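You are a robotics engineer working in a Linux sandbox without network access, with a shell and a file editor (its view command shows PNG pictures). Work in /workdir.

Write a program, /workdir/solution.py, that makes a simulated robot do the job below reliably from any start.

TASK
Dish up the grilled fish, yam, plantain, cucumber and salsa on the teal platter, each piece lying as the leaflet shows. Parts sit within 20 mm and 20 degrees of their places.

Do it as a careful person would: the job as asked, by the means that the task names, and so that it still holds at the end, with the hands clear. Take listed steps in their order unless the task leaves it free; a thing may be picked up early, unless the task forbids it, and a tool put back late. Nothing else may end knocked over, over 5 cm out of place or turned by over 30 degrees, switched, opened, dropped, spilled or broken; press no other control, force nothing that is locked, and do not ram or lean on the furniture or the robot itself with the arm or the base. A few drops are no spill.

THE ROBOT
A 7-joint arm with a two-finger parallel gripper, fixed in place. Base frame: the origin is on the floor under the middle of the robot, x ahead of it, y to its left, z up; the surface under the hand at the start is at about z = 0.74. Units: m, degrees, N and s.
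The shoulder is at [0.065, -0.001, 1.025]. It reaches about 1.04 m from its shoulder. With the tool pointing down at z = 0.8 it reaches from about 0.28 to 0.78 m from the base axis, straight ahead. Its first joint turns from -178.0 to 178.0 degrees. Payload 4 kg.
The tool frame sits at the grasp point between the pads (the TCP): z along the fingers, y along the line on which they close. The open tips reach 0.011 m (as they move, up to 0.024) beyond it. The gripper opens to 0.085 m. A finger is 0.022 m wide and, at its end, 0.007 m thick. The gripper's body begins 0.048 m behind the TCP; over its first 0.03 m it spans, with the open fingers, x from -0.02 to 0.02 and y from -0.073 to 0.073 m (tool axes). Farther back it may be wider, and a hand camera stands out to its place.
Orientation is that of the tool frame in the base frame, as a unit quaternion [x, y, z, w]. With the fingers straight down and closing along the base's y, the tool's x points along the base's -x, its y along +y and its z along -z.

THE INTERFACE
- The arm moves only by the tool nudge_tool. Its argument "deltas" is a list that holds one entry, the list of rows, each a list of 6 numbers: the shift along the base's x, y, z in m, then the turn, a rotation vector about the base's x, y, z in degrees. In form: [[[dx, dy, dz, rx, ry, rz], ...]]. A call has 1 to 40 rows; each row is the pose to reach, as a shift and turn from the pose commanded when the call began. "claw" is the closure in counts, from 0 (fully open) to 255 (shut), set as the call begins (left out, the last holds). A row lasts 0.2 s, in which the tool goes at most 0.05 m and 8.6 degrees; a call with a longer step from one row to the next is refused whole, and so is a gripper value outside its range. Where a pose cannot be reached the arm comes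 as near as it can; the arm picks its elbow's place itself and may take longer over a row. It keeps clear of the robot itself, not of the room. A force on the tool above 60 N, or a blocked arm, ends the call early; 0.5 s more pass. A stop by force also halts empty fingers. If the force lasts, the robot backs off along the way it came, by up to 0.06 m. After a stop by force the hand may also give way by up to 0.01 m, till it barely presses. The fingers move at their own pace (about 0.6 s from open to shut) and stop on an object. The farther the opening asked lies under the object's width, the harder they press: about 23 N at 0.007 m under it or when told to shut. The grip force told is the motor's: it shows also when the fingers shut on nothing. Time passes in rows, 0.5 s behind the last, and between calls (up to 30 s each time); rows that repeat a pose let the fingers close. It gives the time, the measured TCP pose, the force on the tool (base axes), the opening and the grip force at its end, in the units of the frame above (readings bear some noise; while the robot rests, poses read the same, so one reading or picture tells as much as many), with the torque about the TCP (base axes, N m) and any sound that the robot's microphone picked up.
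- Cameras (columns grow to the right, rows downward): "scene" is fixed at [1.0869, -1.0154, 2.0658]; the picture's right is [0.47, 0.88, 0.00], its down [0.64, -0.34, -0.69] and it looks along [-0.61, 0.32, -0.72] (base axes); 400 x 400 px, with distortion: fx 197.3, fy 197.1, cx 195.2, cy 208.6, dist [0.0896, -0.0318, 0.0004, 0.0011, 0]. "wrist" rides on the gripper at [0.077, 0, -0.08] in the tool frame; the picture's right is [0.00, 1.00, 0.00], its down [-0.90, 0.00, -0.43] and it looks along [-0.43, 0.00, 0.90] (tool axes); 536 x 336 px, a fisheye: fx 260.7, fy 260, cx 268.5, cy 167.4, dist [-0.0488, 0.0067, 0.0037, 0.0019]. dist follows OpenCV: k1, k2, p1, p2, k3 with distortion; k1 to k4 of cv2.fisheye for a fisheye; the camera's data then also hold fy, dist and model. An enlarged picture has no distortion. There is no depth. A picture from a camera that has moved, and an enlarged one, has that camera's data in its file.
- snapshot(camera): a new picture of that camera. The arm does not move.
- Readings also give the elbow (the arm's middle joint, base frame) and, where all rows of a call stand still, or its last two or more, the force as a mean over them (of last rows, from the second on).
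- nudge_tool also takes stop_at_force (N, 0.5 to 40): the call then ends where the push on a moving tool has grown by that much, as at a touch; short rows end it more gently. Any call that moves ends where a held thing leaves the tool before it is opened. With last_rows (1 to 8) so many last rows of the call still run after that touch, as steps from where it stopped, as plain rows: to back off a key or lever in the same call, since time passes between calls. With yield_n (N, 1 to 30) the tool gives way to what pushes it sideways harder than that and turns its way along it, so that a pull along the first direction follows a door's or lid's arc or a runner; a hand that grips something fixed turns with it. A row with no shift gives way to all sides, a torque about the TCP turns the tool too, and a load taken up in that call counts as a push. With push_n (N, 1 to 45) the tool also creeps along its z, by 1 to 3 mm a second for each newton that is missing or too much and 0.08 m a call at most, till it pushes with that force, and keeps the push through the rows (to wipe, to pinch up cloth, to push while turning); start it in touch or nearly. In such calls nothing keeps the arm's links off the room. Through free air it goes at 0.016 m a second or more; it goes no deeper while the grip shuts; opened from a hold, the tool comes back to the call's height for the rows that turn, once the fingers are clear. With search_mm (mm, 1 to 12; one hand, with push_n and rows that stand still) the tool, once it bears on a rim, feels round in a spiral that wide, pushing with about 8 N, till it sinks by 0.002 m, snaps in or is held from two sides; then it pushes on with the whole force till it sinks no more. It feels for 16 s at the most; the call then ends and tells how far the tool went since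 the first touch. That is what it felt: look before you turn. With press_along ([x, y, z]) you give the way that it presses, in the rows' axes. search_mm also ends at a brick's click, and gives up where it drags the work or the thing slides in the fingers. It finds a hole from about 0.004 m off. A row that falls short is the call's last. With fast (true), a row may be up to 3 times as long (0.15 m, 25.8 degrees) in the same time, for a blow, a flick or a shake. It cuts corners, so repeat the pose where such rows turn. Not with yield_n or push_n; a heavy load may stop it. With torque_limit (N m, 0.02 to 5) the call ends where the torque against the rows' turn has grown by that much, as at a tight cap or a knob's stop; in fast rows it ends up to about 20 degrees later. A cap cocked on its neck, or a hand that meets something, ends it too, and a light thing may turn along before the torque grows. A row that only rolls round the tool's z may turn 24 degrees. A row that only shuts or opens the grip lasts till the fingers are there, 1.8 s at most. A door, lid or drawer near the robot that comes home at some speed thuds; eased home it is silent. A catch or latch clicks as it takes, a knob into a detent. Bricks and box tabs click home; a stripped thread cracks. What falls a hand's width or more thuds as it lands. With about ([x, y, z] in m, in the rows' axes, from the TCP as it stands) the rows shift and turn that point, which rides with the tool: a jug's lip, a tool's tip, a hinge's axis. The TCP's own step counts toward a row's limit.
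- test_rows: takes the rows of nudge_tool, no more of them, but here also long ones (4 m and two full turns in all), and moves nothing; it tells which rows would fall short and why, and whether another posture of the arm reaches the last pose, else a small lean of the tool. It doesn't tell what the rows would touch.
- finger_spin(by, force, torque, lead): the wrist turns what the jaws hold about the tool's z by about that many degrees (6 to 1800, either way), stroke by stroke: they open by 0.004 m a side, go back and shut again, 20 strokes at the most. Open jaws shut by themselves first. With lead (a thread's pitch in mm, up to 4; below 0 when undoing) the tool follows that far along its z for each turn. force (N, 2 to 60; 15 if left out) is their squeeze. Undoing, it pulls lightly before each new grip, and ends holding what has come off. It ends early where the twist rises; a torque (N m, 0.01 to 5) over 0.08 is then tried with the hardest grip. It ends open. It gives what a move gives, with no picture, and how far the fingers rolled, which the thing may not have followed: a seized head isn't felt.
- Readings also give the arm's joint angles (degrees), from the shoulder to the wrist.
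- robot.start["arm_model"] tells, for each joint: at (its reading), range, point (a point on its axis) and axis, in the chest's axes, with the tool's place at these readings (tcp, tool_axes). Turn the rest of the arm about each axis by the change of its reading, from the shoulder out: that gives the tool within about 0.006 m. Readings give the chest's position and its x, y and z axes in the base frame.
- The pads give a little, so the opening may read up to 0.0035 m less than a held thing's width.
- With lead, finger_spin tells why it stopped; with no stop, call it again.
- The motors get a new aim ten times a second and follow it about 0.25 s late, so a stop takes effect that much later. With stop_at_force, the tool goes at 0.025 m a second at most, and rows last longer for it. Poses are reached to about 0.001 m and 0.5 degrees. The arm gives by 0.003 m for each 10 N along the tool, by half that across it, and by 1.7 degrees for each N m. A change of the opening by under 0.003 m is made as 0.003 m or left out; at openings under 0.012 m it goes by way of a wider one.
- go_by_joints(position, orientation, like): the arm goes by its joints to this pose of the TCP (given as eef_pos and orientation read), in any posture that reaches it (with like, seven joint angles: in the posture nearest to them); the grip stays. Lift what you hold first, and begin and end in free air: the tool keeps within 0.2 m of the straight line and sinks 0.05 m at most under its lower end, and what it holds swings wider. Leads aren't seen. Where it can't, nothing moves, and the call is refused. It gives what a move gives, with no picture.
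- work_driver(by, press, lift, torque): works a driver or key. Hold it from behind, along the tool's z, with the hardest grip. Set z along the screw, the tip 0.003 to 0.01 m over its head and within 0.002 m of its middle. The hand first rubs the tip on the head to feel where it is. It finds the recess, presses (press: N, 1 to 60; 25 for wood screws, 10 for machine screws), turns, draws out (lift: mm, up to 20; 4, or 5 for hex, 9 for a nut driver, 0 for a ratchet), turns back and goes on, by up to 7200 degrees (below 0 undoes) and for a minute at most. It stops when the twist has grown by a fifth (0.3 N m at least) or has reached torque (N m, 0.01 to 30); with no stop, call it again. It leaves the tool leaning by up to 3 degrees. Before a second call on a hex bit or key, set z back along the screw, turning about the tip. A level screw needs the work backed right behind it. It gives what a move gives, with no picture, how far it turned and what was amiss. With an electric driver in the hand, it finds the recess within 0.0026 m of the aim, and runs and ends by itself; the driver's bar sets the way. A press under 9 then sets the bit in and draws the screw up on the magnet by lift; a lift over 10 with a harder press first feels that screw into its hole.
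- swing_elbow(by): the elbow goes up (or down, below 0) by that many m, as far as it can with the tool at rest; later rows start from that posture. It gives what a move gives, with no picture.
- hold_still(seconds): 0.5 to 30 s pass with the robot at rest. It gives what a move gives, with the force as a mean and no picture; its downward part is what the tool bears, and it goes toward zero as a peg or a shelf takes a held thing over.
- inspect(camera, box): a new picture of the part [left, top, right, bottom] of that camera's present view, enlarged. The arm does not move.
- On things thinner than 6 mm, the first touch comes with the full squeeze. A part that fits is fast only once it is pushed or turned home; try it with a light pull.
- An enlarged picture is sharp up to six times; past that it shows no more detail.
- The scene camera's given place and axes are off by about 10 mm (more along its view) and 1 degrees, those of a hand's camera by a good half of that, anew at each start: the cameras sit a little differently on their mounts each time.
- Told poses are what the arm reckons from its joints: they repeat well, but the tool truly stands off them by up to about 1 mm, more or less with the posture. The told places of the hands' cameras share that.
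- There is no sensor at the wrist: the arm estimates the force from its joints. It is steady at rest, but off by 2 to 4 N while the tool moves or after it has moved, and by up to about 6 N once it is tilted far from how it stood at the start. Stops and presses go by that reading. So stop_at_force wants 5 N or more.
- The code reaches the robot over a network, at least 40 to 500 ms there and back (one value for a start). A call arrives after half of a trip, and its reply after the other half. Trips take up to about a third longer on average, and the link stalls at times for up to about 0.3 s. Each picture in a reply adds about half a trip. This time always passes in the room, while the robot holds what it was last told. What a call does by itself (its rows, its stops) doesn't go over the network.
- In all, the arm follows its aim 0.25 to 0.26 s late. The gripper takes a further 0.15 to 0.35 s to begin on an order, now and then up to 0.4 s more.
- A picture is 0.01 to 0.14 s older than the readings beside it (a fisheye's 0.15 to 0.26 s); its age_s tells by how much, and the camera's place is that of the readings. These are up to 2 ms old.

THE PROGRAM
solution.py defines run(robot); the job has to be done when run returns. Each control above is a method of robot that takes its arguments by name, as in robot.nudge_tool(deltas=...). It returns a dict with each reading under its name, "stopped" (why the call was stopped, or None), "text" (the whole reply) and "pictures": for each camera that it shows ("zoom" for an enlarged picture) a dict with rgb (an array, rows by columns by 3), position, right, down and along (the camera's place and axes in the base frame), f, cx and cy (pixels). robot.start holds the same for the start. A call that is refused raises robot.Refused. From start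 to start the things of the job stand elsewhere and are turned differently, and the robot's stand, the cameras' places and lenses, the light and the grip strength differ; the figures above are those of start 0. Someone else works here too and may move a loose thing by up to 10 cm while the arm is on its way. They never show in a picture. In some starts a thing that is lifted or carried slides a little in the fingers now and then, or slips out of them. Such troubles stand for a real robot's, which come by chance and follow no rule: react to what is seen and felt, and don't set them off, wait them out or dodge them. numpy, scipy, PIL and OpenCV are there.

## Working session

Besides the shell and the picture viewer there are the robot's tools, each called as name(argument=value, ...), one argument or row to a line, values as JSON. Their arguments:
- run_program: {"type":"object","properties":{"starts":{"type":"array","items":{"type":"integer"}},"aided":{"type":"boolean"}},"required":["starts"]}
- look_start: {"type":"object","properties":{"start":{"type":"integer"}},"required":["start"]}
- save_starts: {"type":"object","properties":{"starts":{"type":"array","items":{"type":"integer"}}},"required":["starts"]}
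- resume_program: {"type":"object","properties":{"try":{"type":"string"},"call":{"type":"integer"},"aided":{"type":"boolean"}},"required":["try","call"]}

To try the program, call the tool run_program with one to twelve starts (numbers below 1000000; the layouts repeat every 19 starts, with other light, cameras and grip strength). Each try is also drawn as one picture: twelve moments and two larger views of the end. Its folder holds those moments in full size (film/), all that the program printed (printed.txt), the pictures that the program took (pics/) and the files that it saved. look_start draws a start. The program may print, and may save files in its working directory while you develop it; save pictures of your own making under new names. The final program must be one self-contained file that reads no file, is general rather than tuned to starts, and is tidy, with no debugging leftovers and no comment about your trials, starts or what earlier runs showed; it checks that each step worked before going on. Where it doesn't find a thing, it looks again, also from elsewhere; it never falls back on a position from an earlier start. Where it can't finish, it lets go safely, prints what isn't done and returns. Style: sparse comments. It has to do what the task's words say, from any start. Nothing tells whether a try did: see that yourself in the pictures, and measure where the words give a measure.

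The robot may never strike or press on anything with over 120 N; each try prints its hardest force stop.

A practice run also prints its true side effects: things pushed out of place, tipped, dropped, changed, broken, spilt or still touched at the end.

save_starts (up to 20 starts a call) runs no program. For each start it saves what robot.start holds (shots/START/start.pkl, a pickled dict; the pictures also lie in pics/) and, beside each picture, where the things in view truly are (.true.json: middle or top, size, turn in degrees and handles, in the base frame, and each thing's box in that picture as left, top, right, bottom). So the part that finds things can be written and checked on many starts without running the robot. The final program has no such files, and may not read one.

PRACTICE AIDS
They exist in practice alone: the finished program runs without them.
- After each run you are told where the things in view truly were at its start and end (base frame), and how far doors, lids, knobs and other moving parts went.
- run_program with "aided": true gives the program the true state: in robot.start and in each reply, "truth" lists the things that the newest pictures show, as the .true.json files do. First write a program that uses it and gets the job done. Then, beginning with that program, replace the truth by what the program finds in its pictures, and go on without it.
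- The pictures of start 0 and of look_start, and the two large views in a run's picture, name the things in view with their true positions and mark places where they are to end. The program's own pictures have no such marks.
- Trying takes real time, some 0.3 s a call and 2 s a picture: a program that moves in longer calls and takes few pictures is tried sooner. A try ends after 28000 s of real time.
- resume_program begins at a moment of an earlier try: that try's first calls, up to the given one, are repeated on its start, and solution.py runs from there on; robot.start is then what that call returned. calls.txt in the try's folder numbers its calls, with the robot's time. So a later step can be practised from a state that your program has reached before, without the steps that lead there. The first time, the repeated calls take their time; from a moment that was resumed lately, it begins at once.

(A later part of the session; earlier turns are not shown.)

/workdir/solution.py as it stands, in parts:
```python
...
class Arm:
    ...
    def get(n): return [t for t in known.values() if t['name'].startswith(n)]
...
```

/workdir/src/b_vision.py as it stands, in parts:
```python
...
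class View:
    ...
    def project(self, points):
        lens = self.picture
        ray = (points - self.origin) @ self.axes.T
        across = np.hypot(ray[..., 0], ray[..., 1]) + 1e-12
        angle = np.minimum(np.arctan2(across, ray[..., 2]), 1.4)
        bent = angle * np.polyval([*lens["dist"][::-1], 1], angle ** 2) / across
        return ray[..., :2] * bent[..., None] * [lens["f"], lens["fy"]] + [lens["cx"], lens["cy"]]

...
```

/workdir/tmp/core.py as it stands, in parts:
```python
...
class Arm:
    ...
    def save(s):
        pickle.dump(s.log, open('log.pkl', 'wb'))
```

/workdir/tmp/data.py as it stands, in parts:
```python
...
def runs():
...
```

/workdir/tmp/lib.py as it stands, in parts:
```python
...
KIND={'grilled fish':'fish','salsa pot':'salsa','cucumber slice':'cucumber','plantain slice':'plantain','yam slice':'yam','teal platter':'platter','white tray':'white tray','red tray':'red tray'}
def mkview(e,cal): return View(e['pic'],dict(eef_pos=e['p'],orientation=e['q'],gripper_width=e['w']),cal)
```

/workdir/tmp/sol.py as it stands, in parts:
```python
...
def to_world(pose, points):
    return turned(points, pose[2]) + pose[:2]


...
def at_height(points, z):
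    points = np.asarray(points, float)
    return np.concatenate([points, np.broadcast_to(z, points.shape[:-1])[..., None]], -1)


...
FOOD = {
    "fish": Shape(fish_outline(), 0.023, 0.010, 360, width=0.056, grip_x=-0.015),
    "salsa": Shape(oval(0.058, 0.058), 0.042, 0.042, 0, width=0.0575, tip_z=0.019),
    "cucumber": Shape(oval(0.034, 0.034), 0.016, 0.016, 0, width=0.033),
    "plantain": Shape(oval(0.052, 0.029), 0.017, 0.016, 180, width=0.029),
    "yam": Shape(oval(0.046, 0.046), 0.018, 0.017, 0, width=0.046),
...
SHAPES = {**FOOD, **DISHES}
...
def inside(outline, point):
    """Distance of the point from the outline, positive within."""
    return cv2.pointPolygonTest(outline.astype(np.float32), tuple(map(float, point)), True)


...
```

```bash
cd /workdir; cat tmp/core.py tmp/lib.py tmp/data.py; cat solution.py | tail -80
```

```text
import numpy as np, pickle, cv2
from scipy.spatial.transform import Rotation as Rot
np.set_printoptions(precision=4, suppress=True, linewidth=200)

def wrap(a, period=360.0):
    return (a + period / 2) % period - period / 2

def tool_turn(heading, lean):
    return Rot.from_euler('ZYX', [heading, -lean, 180], degrees=True)

def tip_reach(w):
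    return 0.011 + np.sqrt(0.057 ** 2 - (w / 2 - 0.005) ** 2) - 0.043

def az(p):
    return np.degrees(np.arctan2(p[1], p[0] - 0.06))

class Arm:
    def __init__(s, robot):
        s.r = robot; s.last = robot.start; s.log = []
        x = s.R.as_matrix()[:, 0]
        h = np.degrees(np.arctan2(x[1], x[0]))
        j = s.last['joint angles']
        est = az(s.p) + j[6]
        s.h = est + wrap(h - est); s.l = 0
    p = property(lambda s: np.array(s.last['eef_pos']))
    R = property(lambda s: Rot.from_quat(s.last['orientation']))
    def say(s, tag):
        L = s.last
        print(tag, L['time'], L['eef_pos'], 'F', L['ft_force'], 'w', L['gripper_width'], L['gripper_force'], 'j', L['joint angles'], L['stopped'], [l for l in L['text'].split('\n') if l.split(':')[0] not in ('time','eef_pos','orientation','ft_force','ft_torque','gripper_width','gripper_force','joint angles','elbow','chest position','chest axes',"joints allow a turn about the tool's z of")])
    def go(s, p, h=None, l=None, step=0.04, tag='', **k):
        h = s.h if h is None else h; l = s.l if l is None else l
        p = np.array(p, float); p0, h0, l0 = s.p, s.h, s.l
        n = int(max(np.ceil(np.linalg.norm(p - p0) / step), np.ceil(np.hypot(h - h0, l - l0) / 7.5), 1))
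        ts = np.arange(1, n + 1) / n
        for c in range(0, n, 20):
            rows = [list(np.r_[p0 + (p - p0) * t - s.p, (tool_turn(h0 + (h - h0) * t, l0 + (l - l0) * t) * s.R.inv()).as_rotvec(degrees=True)]) for t in ts[c:c + 20]]; rows += rows[-1:]
            s.last = s.r.nudge_tool(deltas=[rows], **k)
        s.h, s.l = h, l
        if tag: s.say(tag + ' err %s' % (s.p - p))
        return s.last
    def claw(s, c, rows=1):
        s.last = s.r.nudge_tool(deltas=[[[0] * 6] * rows], claw=int(c)); s.say('claw %d' % c)
    def shot(s, tag, box=None):
        r = s.r.snapshot(camera='wrist') if box is None else s.r.inspect(camera='wrist', box=box)
        s.log.append(dict(tag=tag, pic=list(r['pictures'].values())[0], p=s.p, q=s.last['orientation'], truth=r.get('truth'), w=s.last['gripper_width'], keys=list(r)))
        return r
    def save(s):
        pickle.dump(s.log, open('log.pkl', 'wb'))
import glob,sys,types
src=''.join(open(f).read() for f in sorted(glob.glob('/workdir/src/[a-z]_*.py')))
open('/workdir/tmp/sol.py','w').write(src)
sys.path.insert(0,'/workdir/tmp')
from sol import *
from data import *
np.set_printoptions(precision=3,suppress=True,linewidth=220)
KIND={'grilled fish':'fish','salsa pot':'salsa','cucumber slice':'cucumber','plantain slice':'plantain','yam slice':'yam','teal platter':'platter','white tray':'white tray','red tray':'red tray'}
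def mkview(e,cal): return View(e['pic'],dict(eef_pos=e['p'],orientation=e['q'],gripper_width=e['w']),cal)
import pickle,glob,numpy as np
def runs():
    out={}
    for f in sorted(glob.glob('/workdir/runs/00[67]_start*/log.pkl')):
        s=int(f.split('start')[1].split('/')[0]); d=pickle.load(open(f,'rb'))
        T={}
        for e in d['log']:
            for t in e['truth']: T[(t['name'],tuple(t['centre']))]=t
        d['things']=list(T.values()); out[s]=d
    return dict(sorted(out.items()))
import numpy as np, pickle, cv2
from scipy.spatial.transform import Rotation as Rot
np.set_printoptions(precision=4, suppress=True, linewidth=200)

def wrap(a, period=360.0):
    return (a + period / 2) % period - period / 2

def tool_turn(heading, lean):
    return Rot.from_euler('ZYX', [heading, -lean, 180], degrees=True)

def tip_reach(w):
    return 0.011 + np.sqrt(0.057 ** 2 - (w / 2 - 0.005) ** 2) - 0.043

def az(p):
    return np.degrees(np.arctan2(p[1], p[0] - 0.06))

class Arm:
    def __init__(s, robot):
        s.r = robot; s.last = robot.start; s.log = []
        x = s.R.as_matrix()[:, 0]
        h = np.degrees(np.arctan2(x[1], x[0]))
        j = s.last['joint angles']
        est = az(s.p) + j[6]
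        s.h = est + wrap(h - est); s.l = 0
    p = property(lambda s: np.array(s.last['eef_pos']))
    R = property(lambda s: Rot.from_quat(s.last['orientation']))
    def say(s, tag):
        L = s.last
        print(tag, L['time'], L['eef_pos'], 'F', L['ft_force'], 'w', L['gripper_width'], L['gripper_force'], 'j', L['joint angles'], L['stopped'], [l for l in L['text'].split('\n') if l.split(':')[0] not in ('time','eef_pos','orientation','ft_force','ft_torque','gripper_width','gripper_force','joint angles','elbow','chest position','chest axes',"joints allow a turn about the tool's z of")])
    def go(s, p, h=None, l=None, step=0.04, tag='', **k):
        h = s.h if h is None else h; l = s.l if l is None else l
        p = np.array(p, float); p0, h0, l0 = s.p, s.h, s.l
        n = int(max(np.ceil(np.linalg.norm(p - p0) / step), np.ceil(np.hypot(h - h0, l - l0) / 7.5), 1))
        ts = np.arange(1, n + 1) / n
        for c in range(0, n, 20):
            rows = [list(np.r_[p0 + (p - p0) * t - s.p, (tool_turn(h0 + (h - h0) * t, l0 + (l - l0) * t) * s.R.inv()).as_rotvec(degrees=True)]) for t in ts[c:c + 20]]; rows += rows[-1:]
            s.last = s.r.nudge_tool(deltas=[rows], **k)
        s.h, s.l = h, l
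        if tag: s.say(tag + ' err %s' % (s.p - p))
        return s.last
    def claw(s, c, rows=1):
        s.last = s.r.nudge_tool(deltas=[[[0] * 6] * rows], claw=int(c)); s.say('claw %d' % c)
    def shot(s, tag, box=None):
        r = s.r.snapshot(camera='wrist') if box is None else s.r.inspect(camera='wrist', box=box)
        s.log.append(dict(tag=tag, pic=list(r['pictures'].values())[0], p=s.p, q=s.last['orientation'], truth=r.get('truth'), w=s.last['gripper_width'], keys=list(r)))
        return r
    def save(s):
        pickle.dump(s.log, open('log.pkl', 'wb'))

def polar(r, h, z): return np.array([0.06 + r * np.cos(np.radians(h)), r * np.sin(np.radians(h)), z])

def run(robot):
    a = Arm(robot)
    rng = np.random.default_rng(int(abs(a.p[0]) * 1e4 + robot.start['pictures']['wrist']['rgb'].sum()))
    known = {}
    def note(T):
        for t in T: known[(t['name'], tuple(t['centre']))] = t
    note(robot.start['truth'])
    def get(n): return [t for t in known.values() if t['name'].startswith(n)]
    pl = np.array(get('teal')[0]['centre'])
    a.go([a.p[0], a.p[1], 1.12])
    h = az(pl)
    for d in (42, 5, -32):
        a.go(polar(0.49, h + d, 1.14), h + d, 31); note(a.shot('over')['truth'])
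    a.go(polar(0.49, h, 1.16), h, 58); note(a.shot('leaf')['truth'])
    a.shot('leafz', [150, 30, 400, 250])
    a.go([pl[0], pl[1], 1.05], h, 20); a.shot('platter')
    for name in ('grilled', 'salsa', 'cucu', 'plant', 'plant', 'yam', 'yam', 'yam'):
        ts = get(name); t = ts[rng.integers(len(ts))]
        if name == 'yam': known.pop((t['name'], tuple(t['centre'])))
        c = np.array(t['centre']); r = np.hypot(c[0] - .06, c[1])
        lean = max(0, np.degrees(np.arcsin(np.clip((r - 0.68) / 0.31, 0, 1))))
        hh = az(c) + (rng.uniform(-90, 90) if lean == 0 else 0)
        a.go([a.p[0], a.p[1], max(a.p[2], 0.95)])
        if abs(wrap(az(c) - az(a.p))) > 20: a.go(polar(0.5, az(a.p), 0.98)); a.go(polar(0.5, az(c), 0.98), hh, lean)
        a.go(np.r_[c[:2], 0.77] - 0.15 * tool_turn(hh, lean).as_matrix()[:, 2], hh, lean); a.shot('hover ' + name)
    a.say('end')
    pickle.dump(dict(log=a.log, start=robot.start), open('log.pkl', 'wb'))
```

View /workdir/start0/pics/000_scene.png

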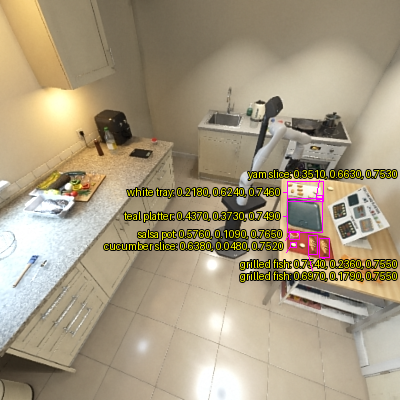

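```bash
cd /workdir; cat tmp/det.py tmp/show.py tmp/dish.py; ls runs; ls runs/007_start3 2>/dev/null; python -c "
import sys; sys.path.insert(0,'tmp')
from lib import *
R=runs(); d=R[3]
print(d['start'].keys()); print(d['start']['text']); print(d['start']['arm_model'])
for t in d['things']: print(t)
"
```

```text
from lib import *; import time
D=runs(); cals=pickle.load(open('cals.pkl','rb')); rows=[]; miss={}; t0=time.time()
for s,d in D.items():
    for i,e in enumerate(d['log']):
        if e['tag'] in('leafz','leaf'): continue
        v=mkview(e,cals[s]); h=v.origin[2]-.76; c=v.origin+v.axes[2]*h/-v.axes[2,2]
        for k in FOOD:
            T=[t for t in d['things'] if KIND.get(t['name'])==k]; hit=set()
            for p in candidates(v,k,c,1.1*h,.744):
                p,sc,sh=fit_outline(v,k,p,.744,(.008,.003,.001))
                w,a=colour_of(v,k,p,.744)
                ds=[np.linalg.norm(p[:2]-t['centre'][:2]) for t in T]; j=int(np.argmin(ds))
                da=wrap(p[2]-T[j]['yaw'],SHAPES[k].period) if SHAPES[k].period else 0
                ok=ds[j]<.012 and abs(da)<20
                if ok: hit.add(j)
                rows.append(dict(s=s,i=i,k=k,p=p,sc=sc,sh=sh,w=w,a=a,ok=ok,d=ds[j],da=da,h=h,off=np.linalg.norm(p[:2]-v.origin[:2])/h,true=T[j]))
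            for j,t in enumerate(T):
                P=at_height(to_world(np.r_[t['centre'][:2],t['yaw']],SHAPES[k].outline),.76)
                if v.sees(P).mean()>.9 and np.linalg.norm(t['centre'][:2]-v.origin[:2])<1.0*h:
                    miss.setdefault(k,[]).append((j not in hit,s,i,t['centre']))
print(time.time()-t0)
pickle.dump(rows,open('rows.pkl','wb'))
for k in FOOD:
    print(k,len(miss[k]),'missed',[m[1:3] for m in miss[k] if m[0]])
    R=[r for r in rows if r['k']==k and r['sh']>.75 and r['off']<1.1]
    for lo in (0,1):
        G=[r for r in R if r['ok'] and (r['h']<.3)==lo]
        print('  near' if lo else '  far',len(G),'score',np.percentile([r['sc'] for r in G],[0,2,10,50]),'err',np.percentile([r['d']*1e3 for r in G],[50,90,100]),'ang',np.percentile([abs(r['da']) for r in G],[50,90,100]))
    print('  false',np.sort([r['sc'] for r in R if not r['ok']])[::-1][:12])
from lib import *
from PIL import Image
D=runs(); cals=pickle.load(open('cals.pkl','rb')); rows=pickle.load(open('rows.pkl','rb'))
def tile(r):
    v=mkview(D[r['s']]['log'][r['i']],cals[r['s']]); sh=SHAPES[r['k']]; half=.11 if r['k']=='fish' else .05
    P=Plan(v,r['p'],half,.744+sh.edge_z,half/50); im=P.rgb.astype(np.uint8).copy()
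    for q in P.cells(to_world(r['p'],sh.outline))[::2]: im[int(round(q[1])),int(round(q[0]))]=(0,0,255)
    cv2.putText(im,'%d.%d %.2f'%(r['s'],r['i'],r['sc']),(0,10),0,.38,(255,0,255)); return im
out=[]
for k in FOOD:
    R=[r for r in rows if r['k']==k and r['sh']>.75 and r['off']<1.1 and could_be(k,*r['w'])]
    F=sorted([r for r in R if not r['ok']],key=lambda r:-r['sc'])[:7]; G=sorted([r for r in R if r['ok']],key=lambda r:r['sc'])[:4]; H=sorted([r for r in R if r['ok']],key=lambda r:-r['d'])[:4]
    F+=[G[0]]*(7-len(F))
    out.append(np.hstack([tile(r) for r in F+G+H]))
Image.fromarray(np.vstack(out)).save('l.png')
from lib import *; import time
from multiprocessing import Pool
cv2.setNumThreads(1)
D=runs(); cals=pickle.load(open('cals.pkl','rb'))
def go(s):
    d=D[s]; t0=time.time(); out='%2d'%s
    V=[mkview(e,np.zeros(6)) for e in d['log'] if e['tag']=='over']; V2=[mkview(e,cals[s]) for e in d['log'] if e['tag']!='leafz']
    for k in DISHES:
        p,sc=find_dish(V,k,.74); T=[t for t in d['things'] if KIND.get(t['name'])==k]
        if not T: out+=' | none'; continue
        t=T[0]; out+=' | %.2f %2.0f'%(sc,np.linalg.norm(p[:2]-t['centre'][:2])*1e3)
        E=[]
        for v in V2:
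            q,s2,sh=fit_outline(v,k,p,.74,(.018,.005,.0015))
            if sh>.45: E.append((s2,np.linalg.norm(q[:2]-t['centre'][:2])*1e3,abs(wrap(q[2]-t['yaw'],180))))
        E=np.array(E); out+=' fit %.2f/%.2f e %.1f/%.1f a%.1f'%(E[:,0].min(),np.median(E[:,0]),np.median(E[:,1]),E[:,1].max(),E[:,2].max())
        if k=='platter':
            pp=p; tp=np.r_[t['centre'][:2],t['yaw']]
            out+=' ring %.2f %.2f'%tuple(max(ring_contrast(v,to_world(tp,[g*.112,0]),.748) for v in V2[:3]) for g in (1,-1))
    p,sc=find_leaflet(V,.74,np.degrees(np.arctan2(pp[1],pp[0]))); T=[t for t in d['things'] if 'leaf' in t['name']]
    out+=' | leaf %.2f'%sc
    if T: t=T[0]; out+=' %s %.0f'%((to_local(np.r_[t['centre'][:2],t['yaw']],p[:2])*1e3+[0,96.5]).round(),wrap(p[2]-t['yaw']))
    else: out+=str(p)
    return out+' %.0fs'%(time.time()-t0)
if __name__=='__main__':
    with Pool(2) as P: print('\n'.join(P.map(go,list(D))))
002_start1
003_start1
004_start1
005_start1
006_start0
006_start1
006_start10
006_start11
006_start2
006_start3
006_start4
006_start5
006_start6
006_start7
006_start8
006_start9
007_start0
007_start12
007_start13
007_start14
007_start15
007_start17
007_start18
007_start2
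007_start5
007_start7
007_start8
007_start9
dict_keys(['stopped', 'text', 'time', 'eef_pos', 'orientation', 'ft_force', 'ft_torque', 'gripper_width', 'gripper_force', 'joint angles', 'elbow', 'chest position', 'chest axes', 'truth', 'pictures', 'arm_model'])
time: 0.0
eef_pos: [0.2761, 0.3983, 1.0358]
orientation: [0.0, 1.0, 0.0, 0.0]
ft_force: [0.0, 0.0, 0.0]
ft_torque: [0.0, 0.0, 0.0]
gripper_width: 0.0853
gripper_force: 0.1
joint angles: [61.0, 20.5, -0.4, 83.0, 0.1, 76.5, 118.6]
elbow: [0.1359, 0.1272, 1.4191]
chest position: [0.0, 0.0001, 1.0249]
chest axes: [[1.0, 0.0, 0.0], [0.0, 1.0, 0.0], [0.0, 0.0, 1.0]]
{'at': [61.03, 20.54, -0.44, 82.97, 0.14, 76.49, 118.55], 'range': [[-175.0, 175.0], [-126.0, 126.0], [-175.0, 175.0], [2.0, 145.0], [-175.0, 175.0], [-117.0, 117.0], [-175.0, 175.0]], 'point': [[0.06, 0.0, -0.1284], [0.0647, -0.0026, 0.0], [0.106, 0.0589, 0.197], [0.1362, 0.1265, 0.394], [0.2274, 0.3076, 0.3454], [0.2764, 0.3982, 0.3206], [0.2762, 0.3983, 0.1532]], 'axis': [[0.0, 0.0, 1.0], [-0.8749, 0.4844, 0.0], [-0.1699, -0.3069, -0.9364], [-0.8783, 0.4781, 0.0027], [-0.4643, -0.8543, 0.2335], [-0.8786, 0.4776, 0.0004], [0.0003, -0.0002, 1.0]], 'slides': [False, False, False, False, False, False, False], 'tcp': [0.2761, 0.3984, 0.0111], 'tool_axes': [[-1.0, -0.0004, 0.0003], [-0.0004, 1.0, 0.0002], [-0.0003, 0.0002, -1.0]]}
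{'name': 'teal platter', 'centre': [0.402, 0.429, 0.749], 'size': [0.36, 0.27, 0.018], 'yaw': -46.0, 'tilt': 0, 'foot_top_z': [0.74, 0.758]}
{'name': 'grilled fish', 'centre': [0.679, 0.237, 0.755], 'size': [0.175, 0.057, 0.023], 'yaw': -47.0, 'tilt': 0, 'foot_top_z': [0.744, 0.767]}
{'name': 'grilled fish', 'centre': [0.621, 0.182, 0.755], 'size': [0.175, 0.057, 0.023], 'yaw': -47.0, 'tilt': 0, 'foot_top_z': [0.744, 0.767]}
{'name': 'yam slice', 'centre': [0.19, 0.73, 0.753], 'size': [0.047, 0.047, 0.018], 'yaw': -45.0, 'tilt': 0, 'foot_top_z': [0.744, 0.762]}
{'name': 'yam slice', 'centre': [0.279, 0.645, 0.753], 'size': [0.047, 0.047, 0.018], 'yaw': -42.0, 'tilt': 0, 'foot_top_z': [0.744, 0.762]}
{'name': 'yam slice', 'centre': [0.141, 0.682, 0.753], 'size': [0.047, 0.047, 0.018], 'yaw': -45.0, 'tilt': 0, 'foot_top_z': [0.744, 0.762]}
{'name': 'yam slice', 'centre': [0.102, 0.814, 0.749], 'size': [0.047, 0.047, 0.018], 'yaw': -28.0, 'tilt': 0, 'foot_top_z': [0.74, 0.758]}
{'name': 'plantain slice', 'centre': [0.078, 0.642, 0.752], 'size': [0.052, 0.029, 0.017], 'yaw': 45.0, 'tilt': 0, 'foot_top_z': [0.744, 0.761]}
{'name': 'plantain slice', 'centre': [0.122, 0.598, 0.752], 'size': [0.052, 0.029, 0.017], 'yaw': 45.0, 'tilt': 0, 'foot_top_z': [0.744, 0.761]}
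{'name': 'plantain slice', 'centre': [0.187, 0.538, 0.752], 'size': [0.052, 0.029, 0.017], 'yaw': -168.0, 'tilt': 0, 'foot_top_z': [0.744, 0.761]}
{'name': 'plantain slice', 'centre': [0.045, 0.578, 0.752], 'size': [0.052, 0.029, 0.017], 'yaw': -45.0, 'tilt': 0, 'foot_top_z': [0.744, 0.761]}
{'name': 'plantain slice', 'centre': [0.101, 0.521, 0.752], 'size': [0.052, 0.029, 0.017], 'yaw': -45.0, 'tilt': 0, 'foot_top_z': [0.744, 0.761]}
{'name': 'salsa pot', 'centre': [0.477, 0.129, 0.765], 'size': [0.058, 0.058, 0.042], 'yaw': 78.0, 'tilt': 0, 'foot_top_z': [0.744, 0.786]}
{'name': 'white tray', 'centre': [0.147, 0.624, 0.746], 'size': [0.225, 0.31, 0.013], 'yaw': -45.0, 'tilt': 0, 'foot_top_z': [0.74, 0.753]}
{'name': 'cucumber slice', 'centre': [0.603, 0.095, 0.752], 'size': [0.034, 0.034, 0.016], 'yaw': -47.0, 'tilt': 0, 'foot_top_z': [0.744, 0.76]}
{'name': 'cucumber slice', 'centre': [0.557, 0.053, 0.752], 'size': [0.034, 0.034, 0.016], 'yaw': -47.0, 'tilt': 0, 'foot_top_z': [0.744, 0.76]}
{'name': 'red tray', 'centre': [0.603, 0.164, 0.746], 'size': [0.225, 0.31, 0.013], 'yaw': -47.0, 'tilt': 0, 'foot_top_z': [0.74, 0.753]}
{'name': 'fish platter leaflet', 'centre': [0.573, 0.64, 0.873], 'size': [0.42, 0.193, 0.265], 'yaw': -47.0, 'tilt': 0, 'foot_top_z': [0.74, 1.005]}
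{'name': 'orange napkin', 'centre': [0.912, 0.31, 0.759], 'corners': [[0.826, 0.222, 0.741], [0.982, 0.212, 0.741], [1.025, 0.343, 0.746], [0.783, 0.33, 0.741]], 'top_z': 0.808, 'own_corners': [[0.931, 0.379, 0.758], [1.04, 0.317, 0.761], [0.982, 0.212, 0.741], [0.783, 0.33, 0.741]], 'lies_open': 0.38}
```

```bash
cd /workdir; python -c "
import sys; sys.path.insert(0,'tmp')
from lib import *
from PIL import Image
R=runs(); d=R[3]
L=d['log']
print([e['tag'] for e in L])
ims=[L[i]['pic']['rgb'][...,:3] for i in (0,1,2,3,5,6,9,12)]
z=L[4]['pic']['rgb'][...,:3]; print(z.shape)
Image.fromarray(np.vstack([np.hstack(ims[i:i+2]) for i in (0,2,4,6)])).save('tmp/l.png')
Image.fromarray(z).save('tmp/z.png')
print({k:v for k,v in L[0]['pic'].items() if k!='rgb'})
"
```

```text
['over', 'over', 'over', 'leaf', 'leafz', 'platter', 'hover grilled', 'hover salsa', 'hover cucu', 'hover plant', 'hover plant', 'hover yam', 'hover yam', 'hover yam']
(536, 536, 3)
{'position': array([0.03 , 0.515, 1.248]), 'right': array([ 0.998,  0.066, -0.   ]), 'down': array([ 0.066, -0.994, -0.092]), 'along': array([-0.006,  0.092, -0.996]), 'f': 260.7, 'cx': 268.5, 'cy': 167.4, 'fy': 260.0, 'dist': array([-0.049,  0.007,  0.004,  0.002]), 'model': 'fisheye', 'age_s': 0.218}
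```

View /workdir/tmp/l.png

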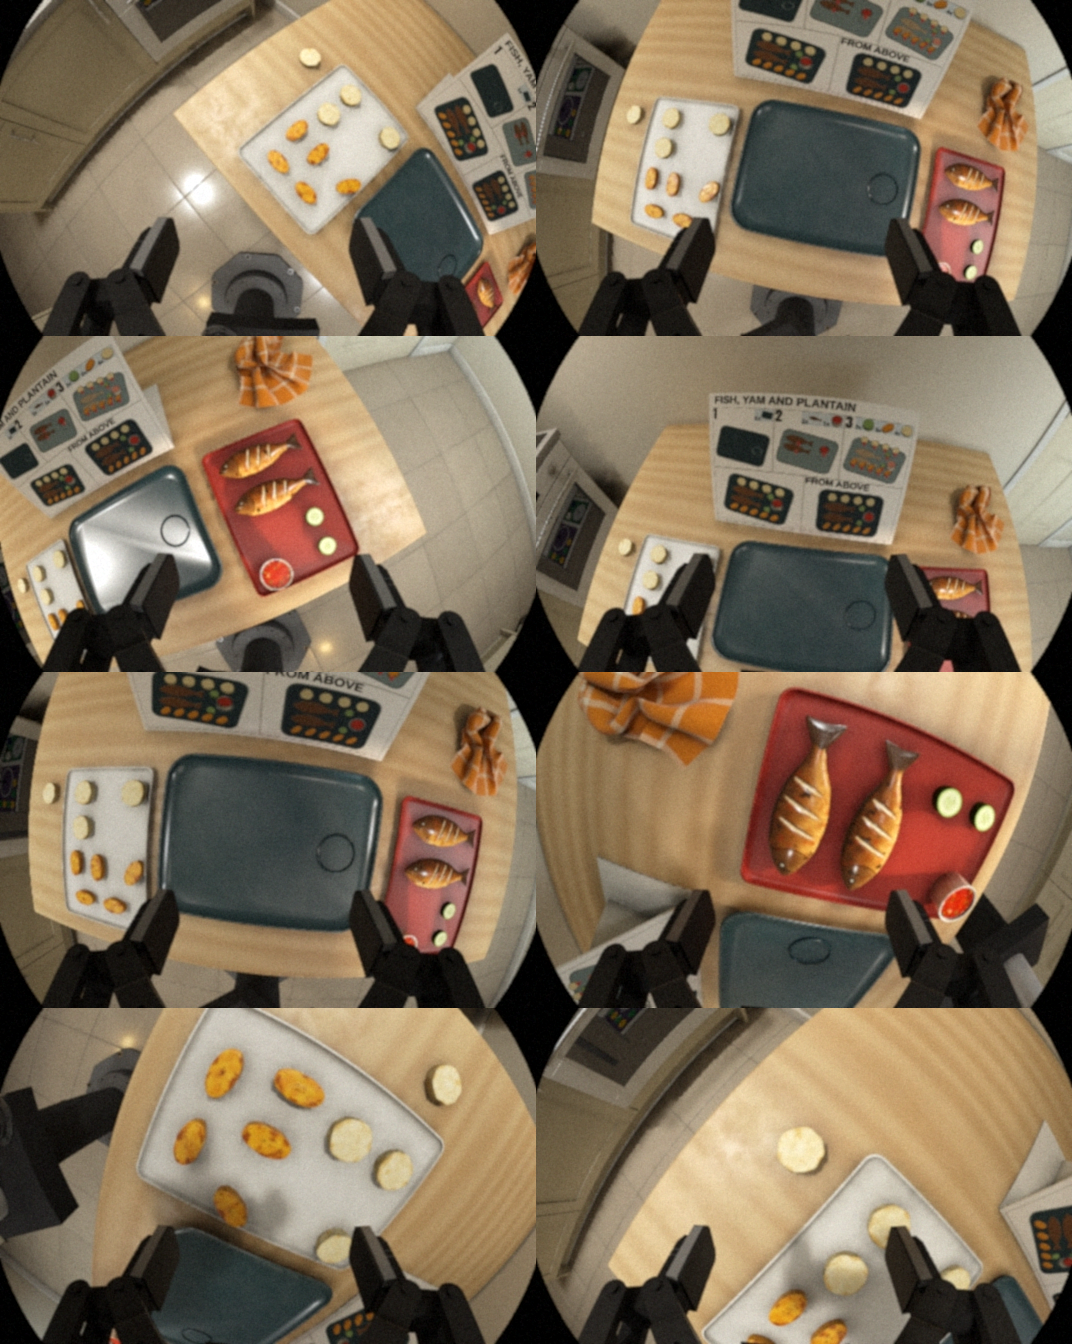

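View /workdir/tmp/z.png

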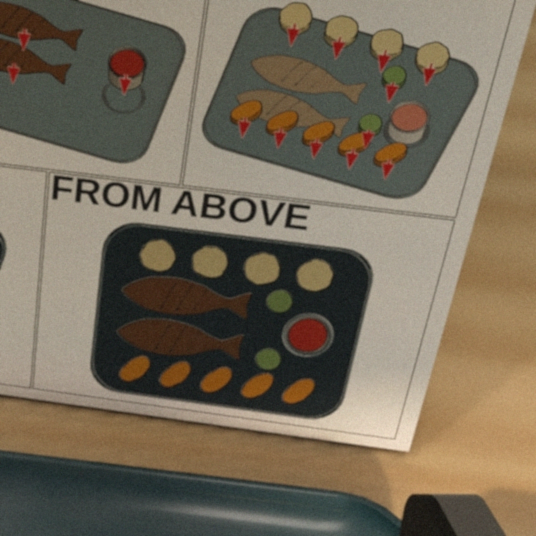

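```bash
cd /workdir/tmp; cat > lf.py <<'E'
from lib import *
from PIL import Image
D=runs(); cals=pickle.load(open('cals.pkl','rb'))
ims=[]
for s,i in ((3,3),(3,0),(3,2),(6,3)):
    d=D[s]; v=mkview(d['log'][i],cals[s]); t=[t for t in d['things'] if 'leaf' in t['name']][0]
    pose=np.r_[t['centre'][:2],t['yaw']]; im=cv2.resize(v.rgb,None,fx=1.5,fy=1.5)
    for y,z,c in ((0,0,(255,0,0)),(0.134,0.265,(0,255,0)),(0.193,0.265,(0,0,255)),(0.193,0,(255,0,255))):
        P=at_height(to_world(pose,np.c_[np.linspace(-.21,.21,15),np.full(15,y-.0965)]),.74+z)
        for q in v.project(P): cv2.circle(im,tuple(int(a) for a in (q+.5)*1.5),2,c,-1)
    ims.append(im)
Image.fromarray(np.vstack([np.hstack(ims[:2]),np.hstack(ims[2:])])).save('l.png')
for s,d in D.items():
    n=[t for t in d['things'] if 'napk' in t['name']]
    if not n: print(s,'none'); continue
    n=n[0]; poly=cv2.convexHull(np.float32([c[:2] for c in n['corners']+n['own_corners']]))[:,0]
    best=min((-inside(poly,p),t['name']) for t in d['things'] if KIND.get(t['name']) in FOOD for p in to_world(np.r_[t['centre'][:2],t['yaw']],SHAPES[KIND[t['name']]].outline))
    print(s,n['top_z'],'%.3f %s'%best, {t['name'] for t in d['things']}-set(KIND))
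E
python lf.py
```

```text
0 0.808 0.075 grilled fish {'orange napkin', 'fish platter leaflet'}
1 0.808 0.075 grilled fish {'orange napkin', 'fish platter leaflet'}
2 0.808 0.075 grilled fish {'orange napkin', 'fish platter leaflet'}
3 0.808 0.081 grilled fish {'orange napkin', 'fish platter leaflet'}
4 0.808 0.075 grilled fish {'orange napkin', 'fish platter leaflet'}
5 0.808 0.075 grilled fish {'orange napkin', 'fish platter leaflet'}
6 0.808 0.075 grilled fish {'orange napkin', 'fish platter leaflet'}
7 0.808 0.075 grilled fish {'orange napkin', 'fish platter leaflet'}
8 0.808 0.075 grilled fish {'orange napkin', 'fish platter leaflet'}
9 0.808 0.073 grilled fish {'orange napkin', 'fish platter leaflet'}
10 none
11 0.808 0.075 grilled fish {'orange napkin', 'fish platter leaflet'}
12 none
13 none
14 0.808 0.075 grilled fish {'orange napkin', 'fish platter leaflet'}
15 0.808 0.075 grilled fish {'orange napkin', 'fish platter leaflet'}
17 0.808 0.075 grilled fish {'orange napkin', 'fish platter leaflet'}
18 0.808 0.080 grilled fish {'orange napkin', 'fish platter leaflet'}
```

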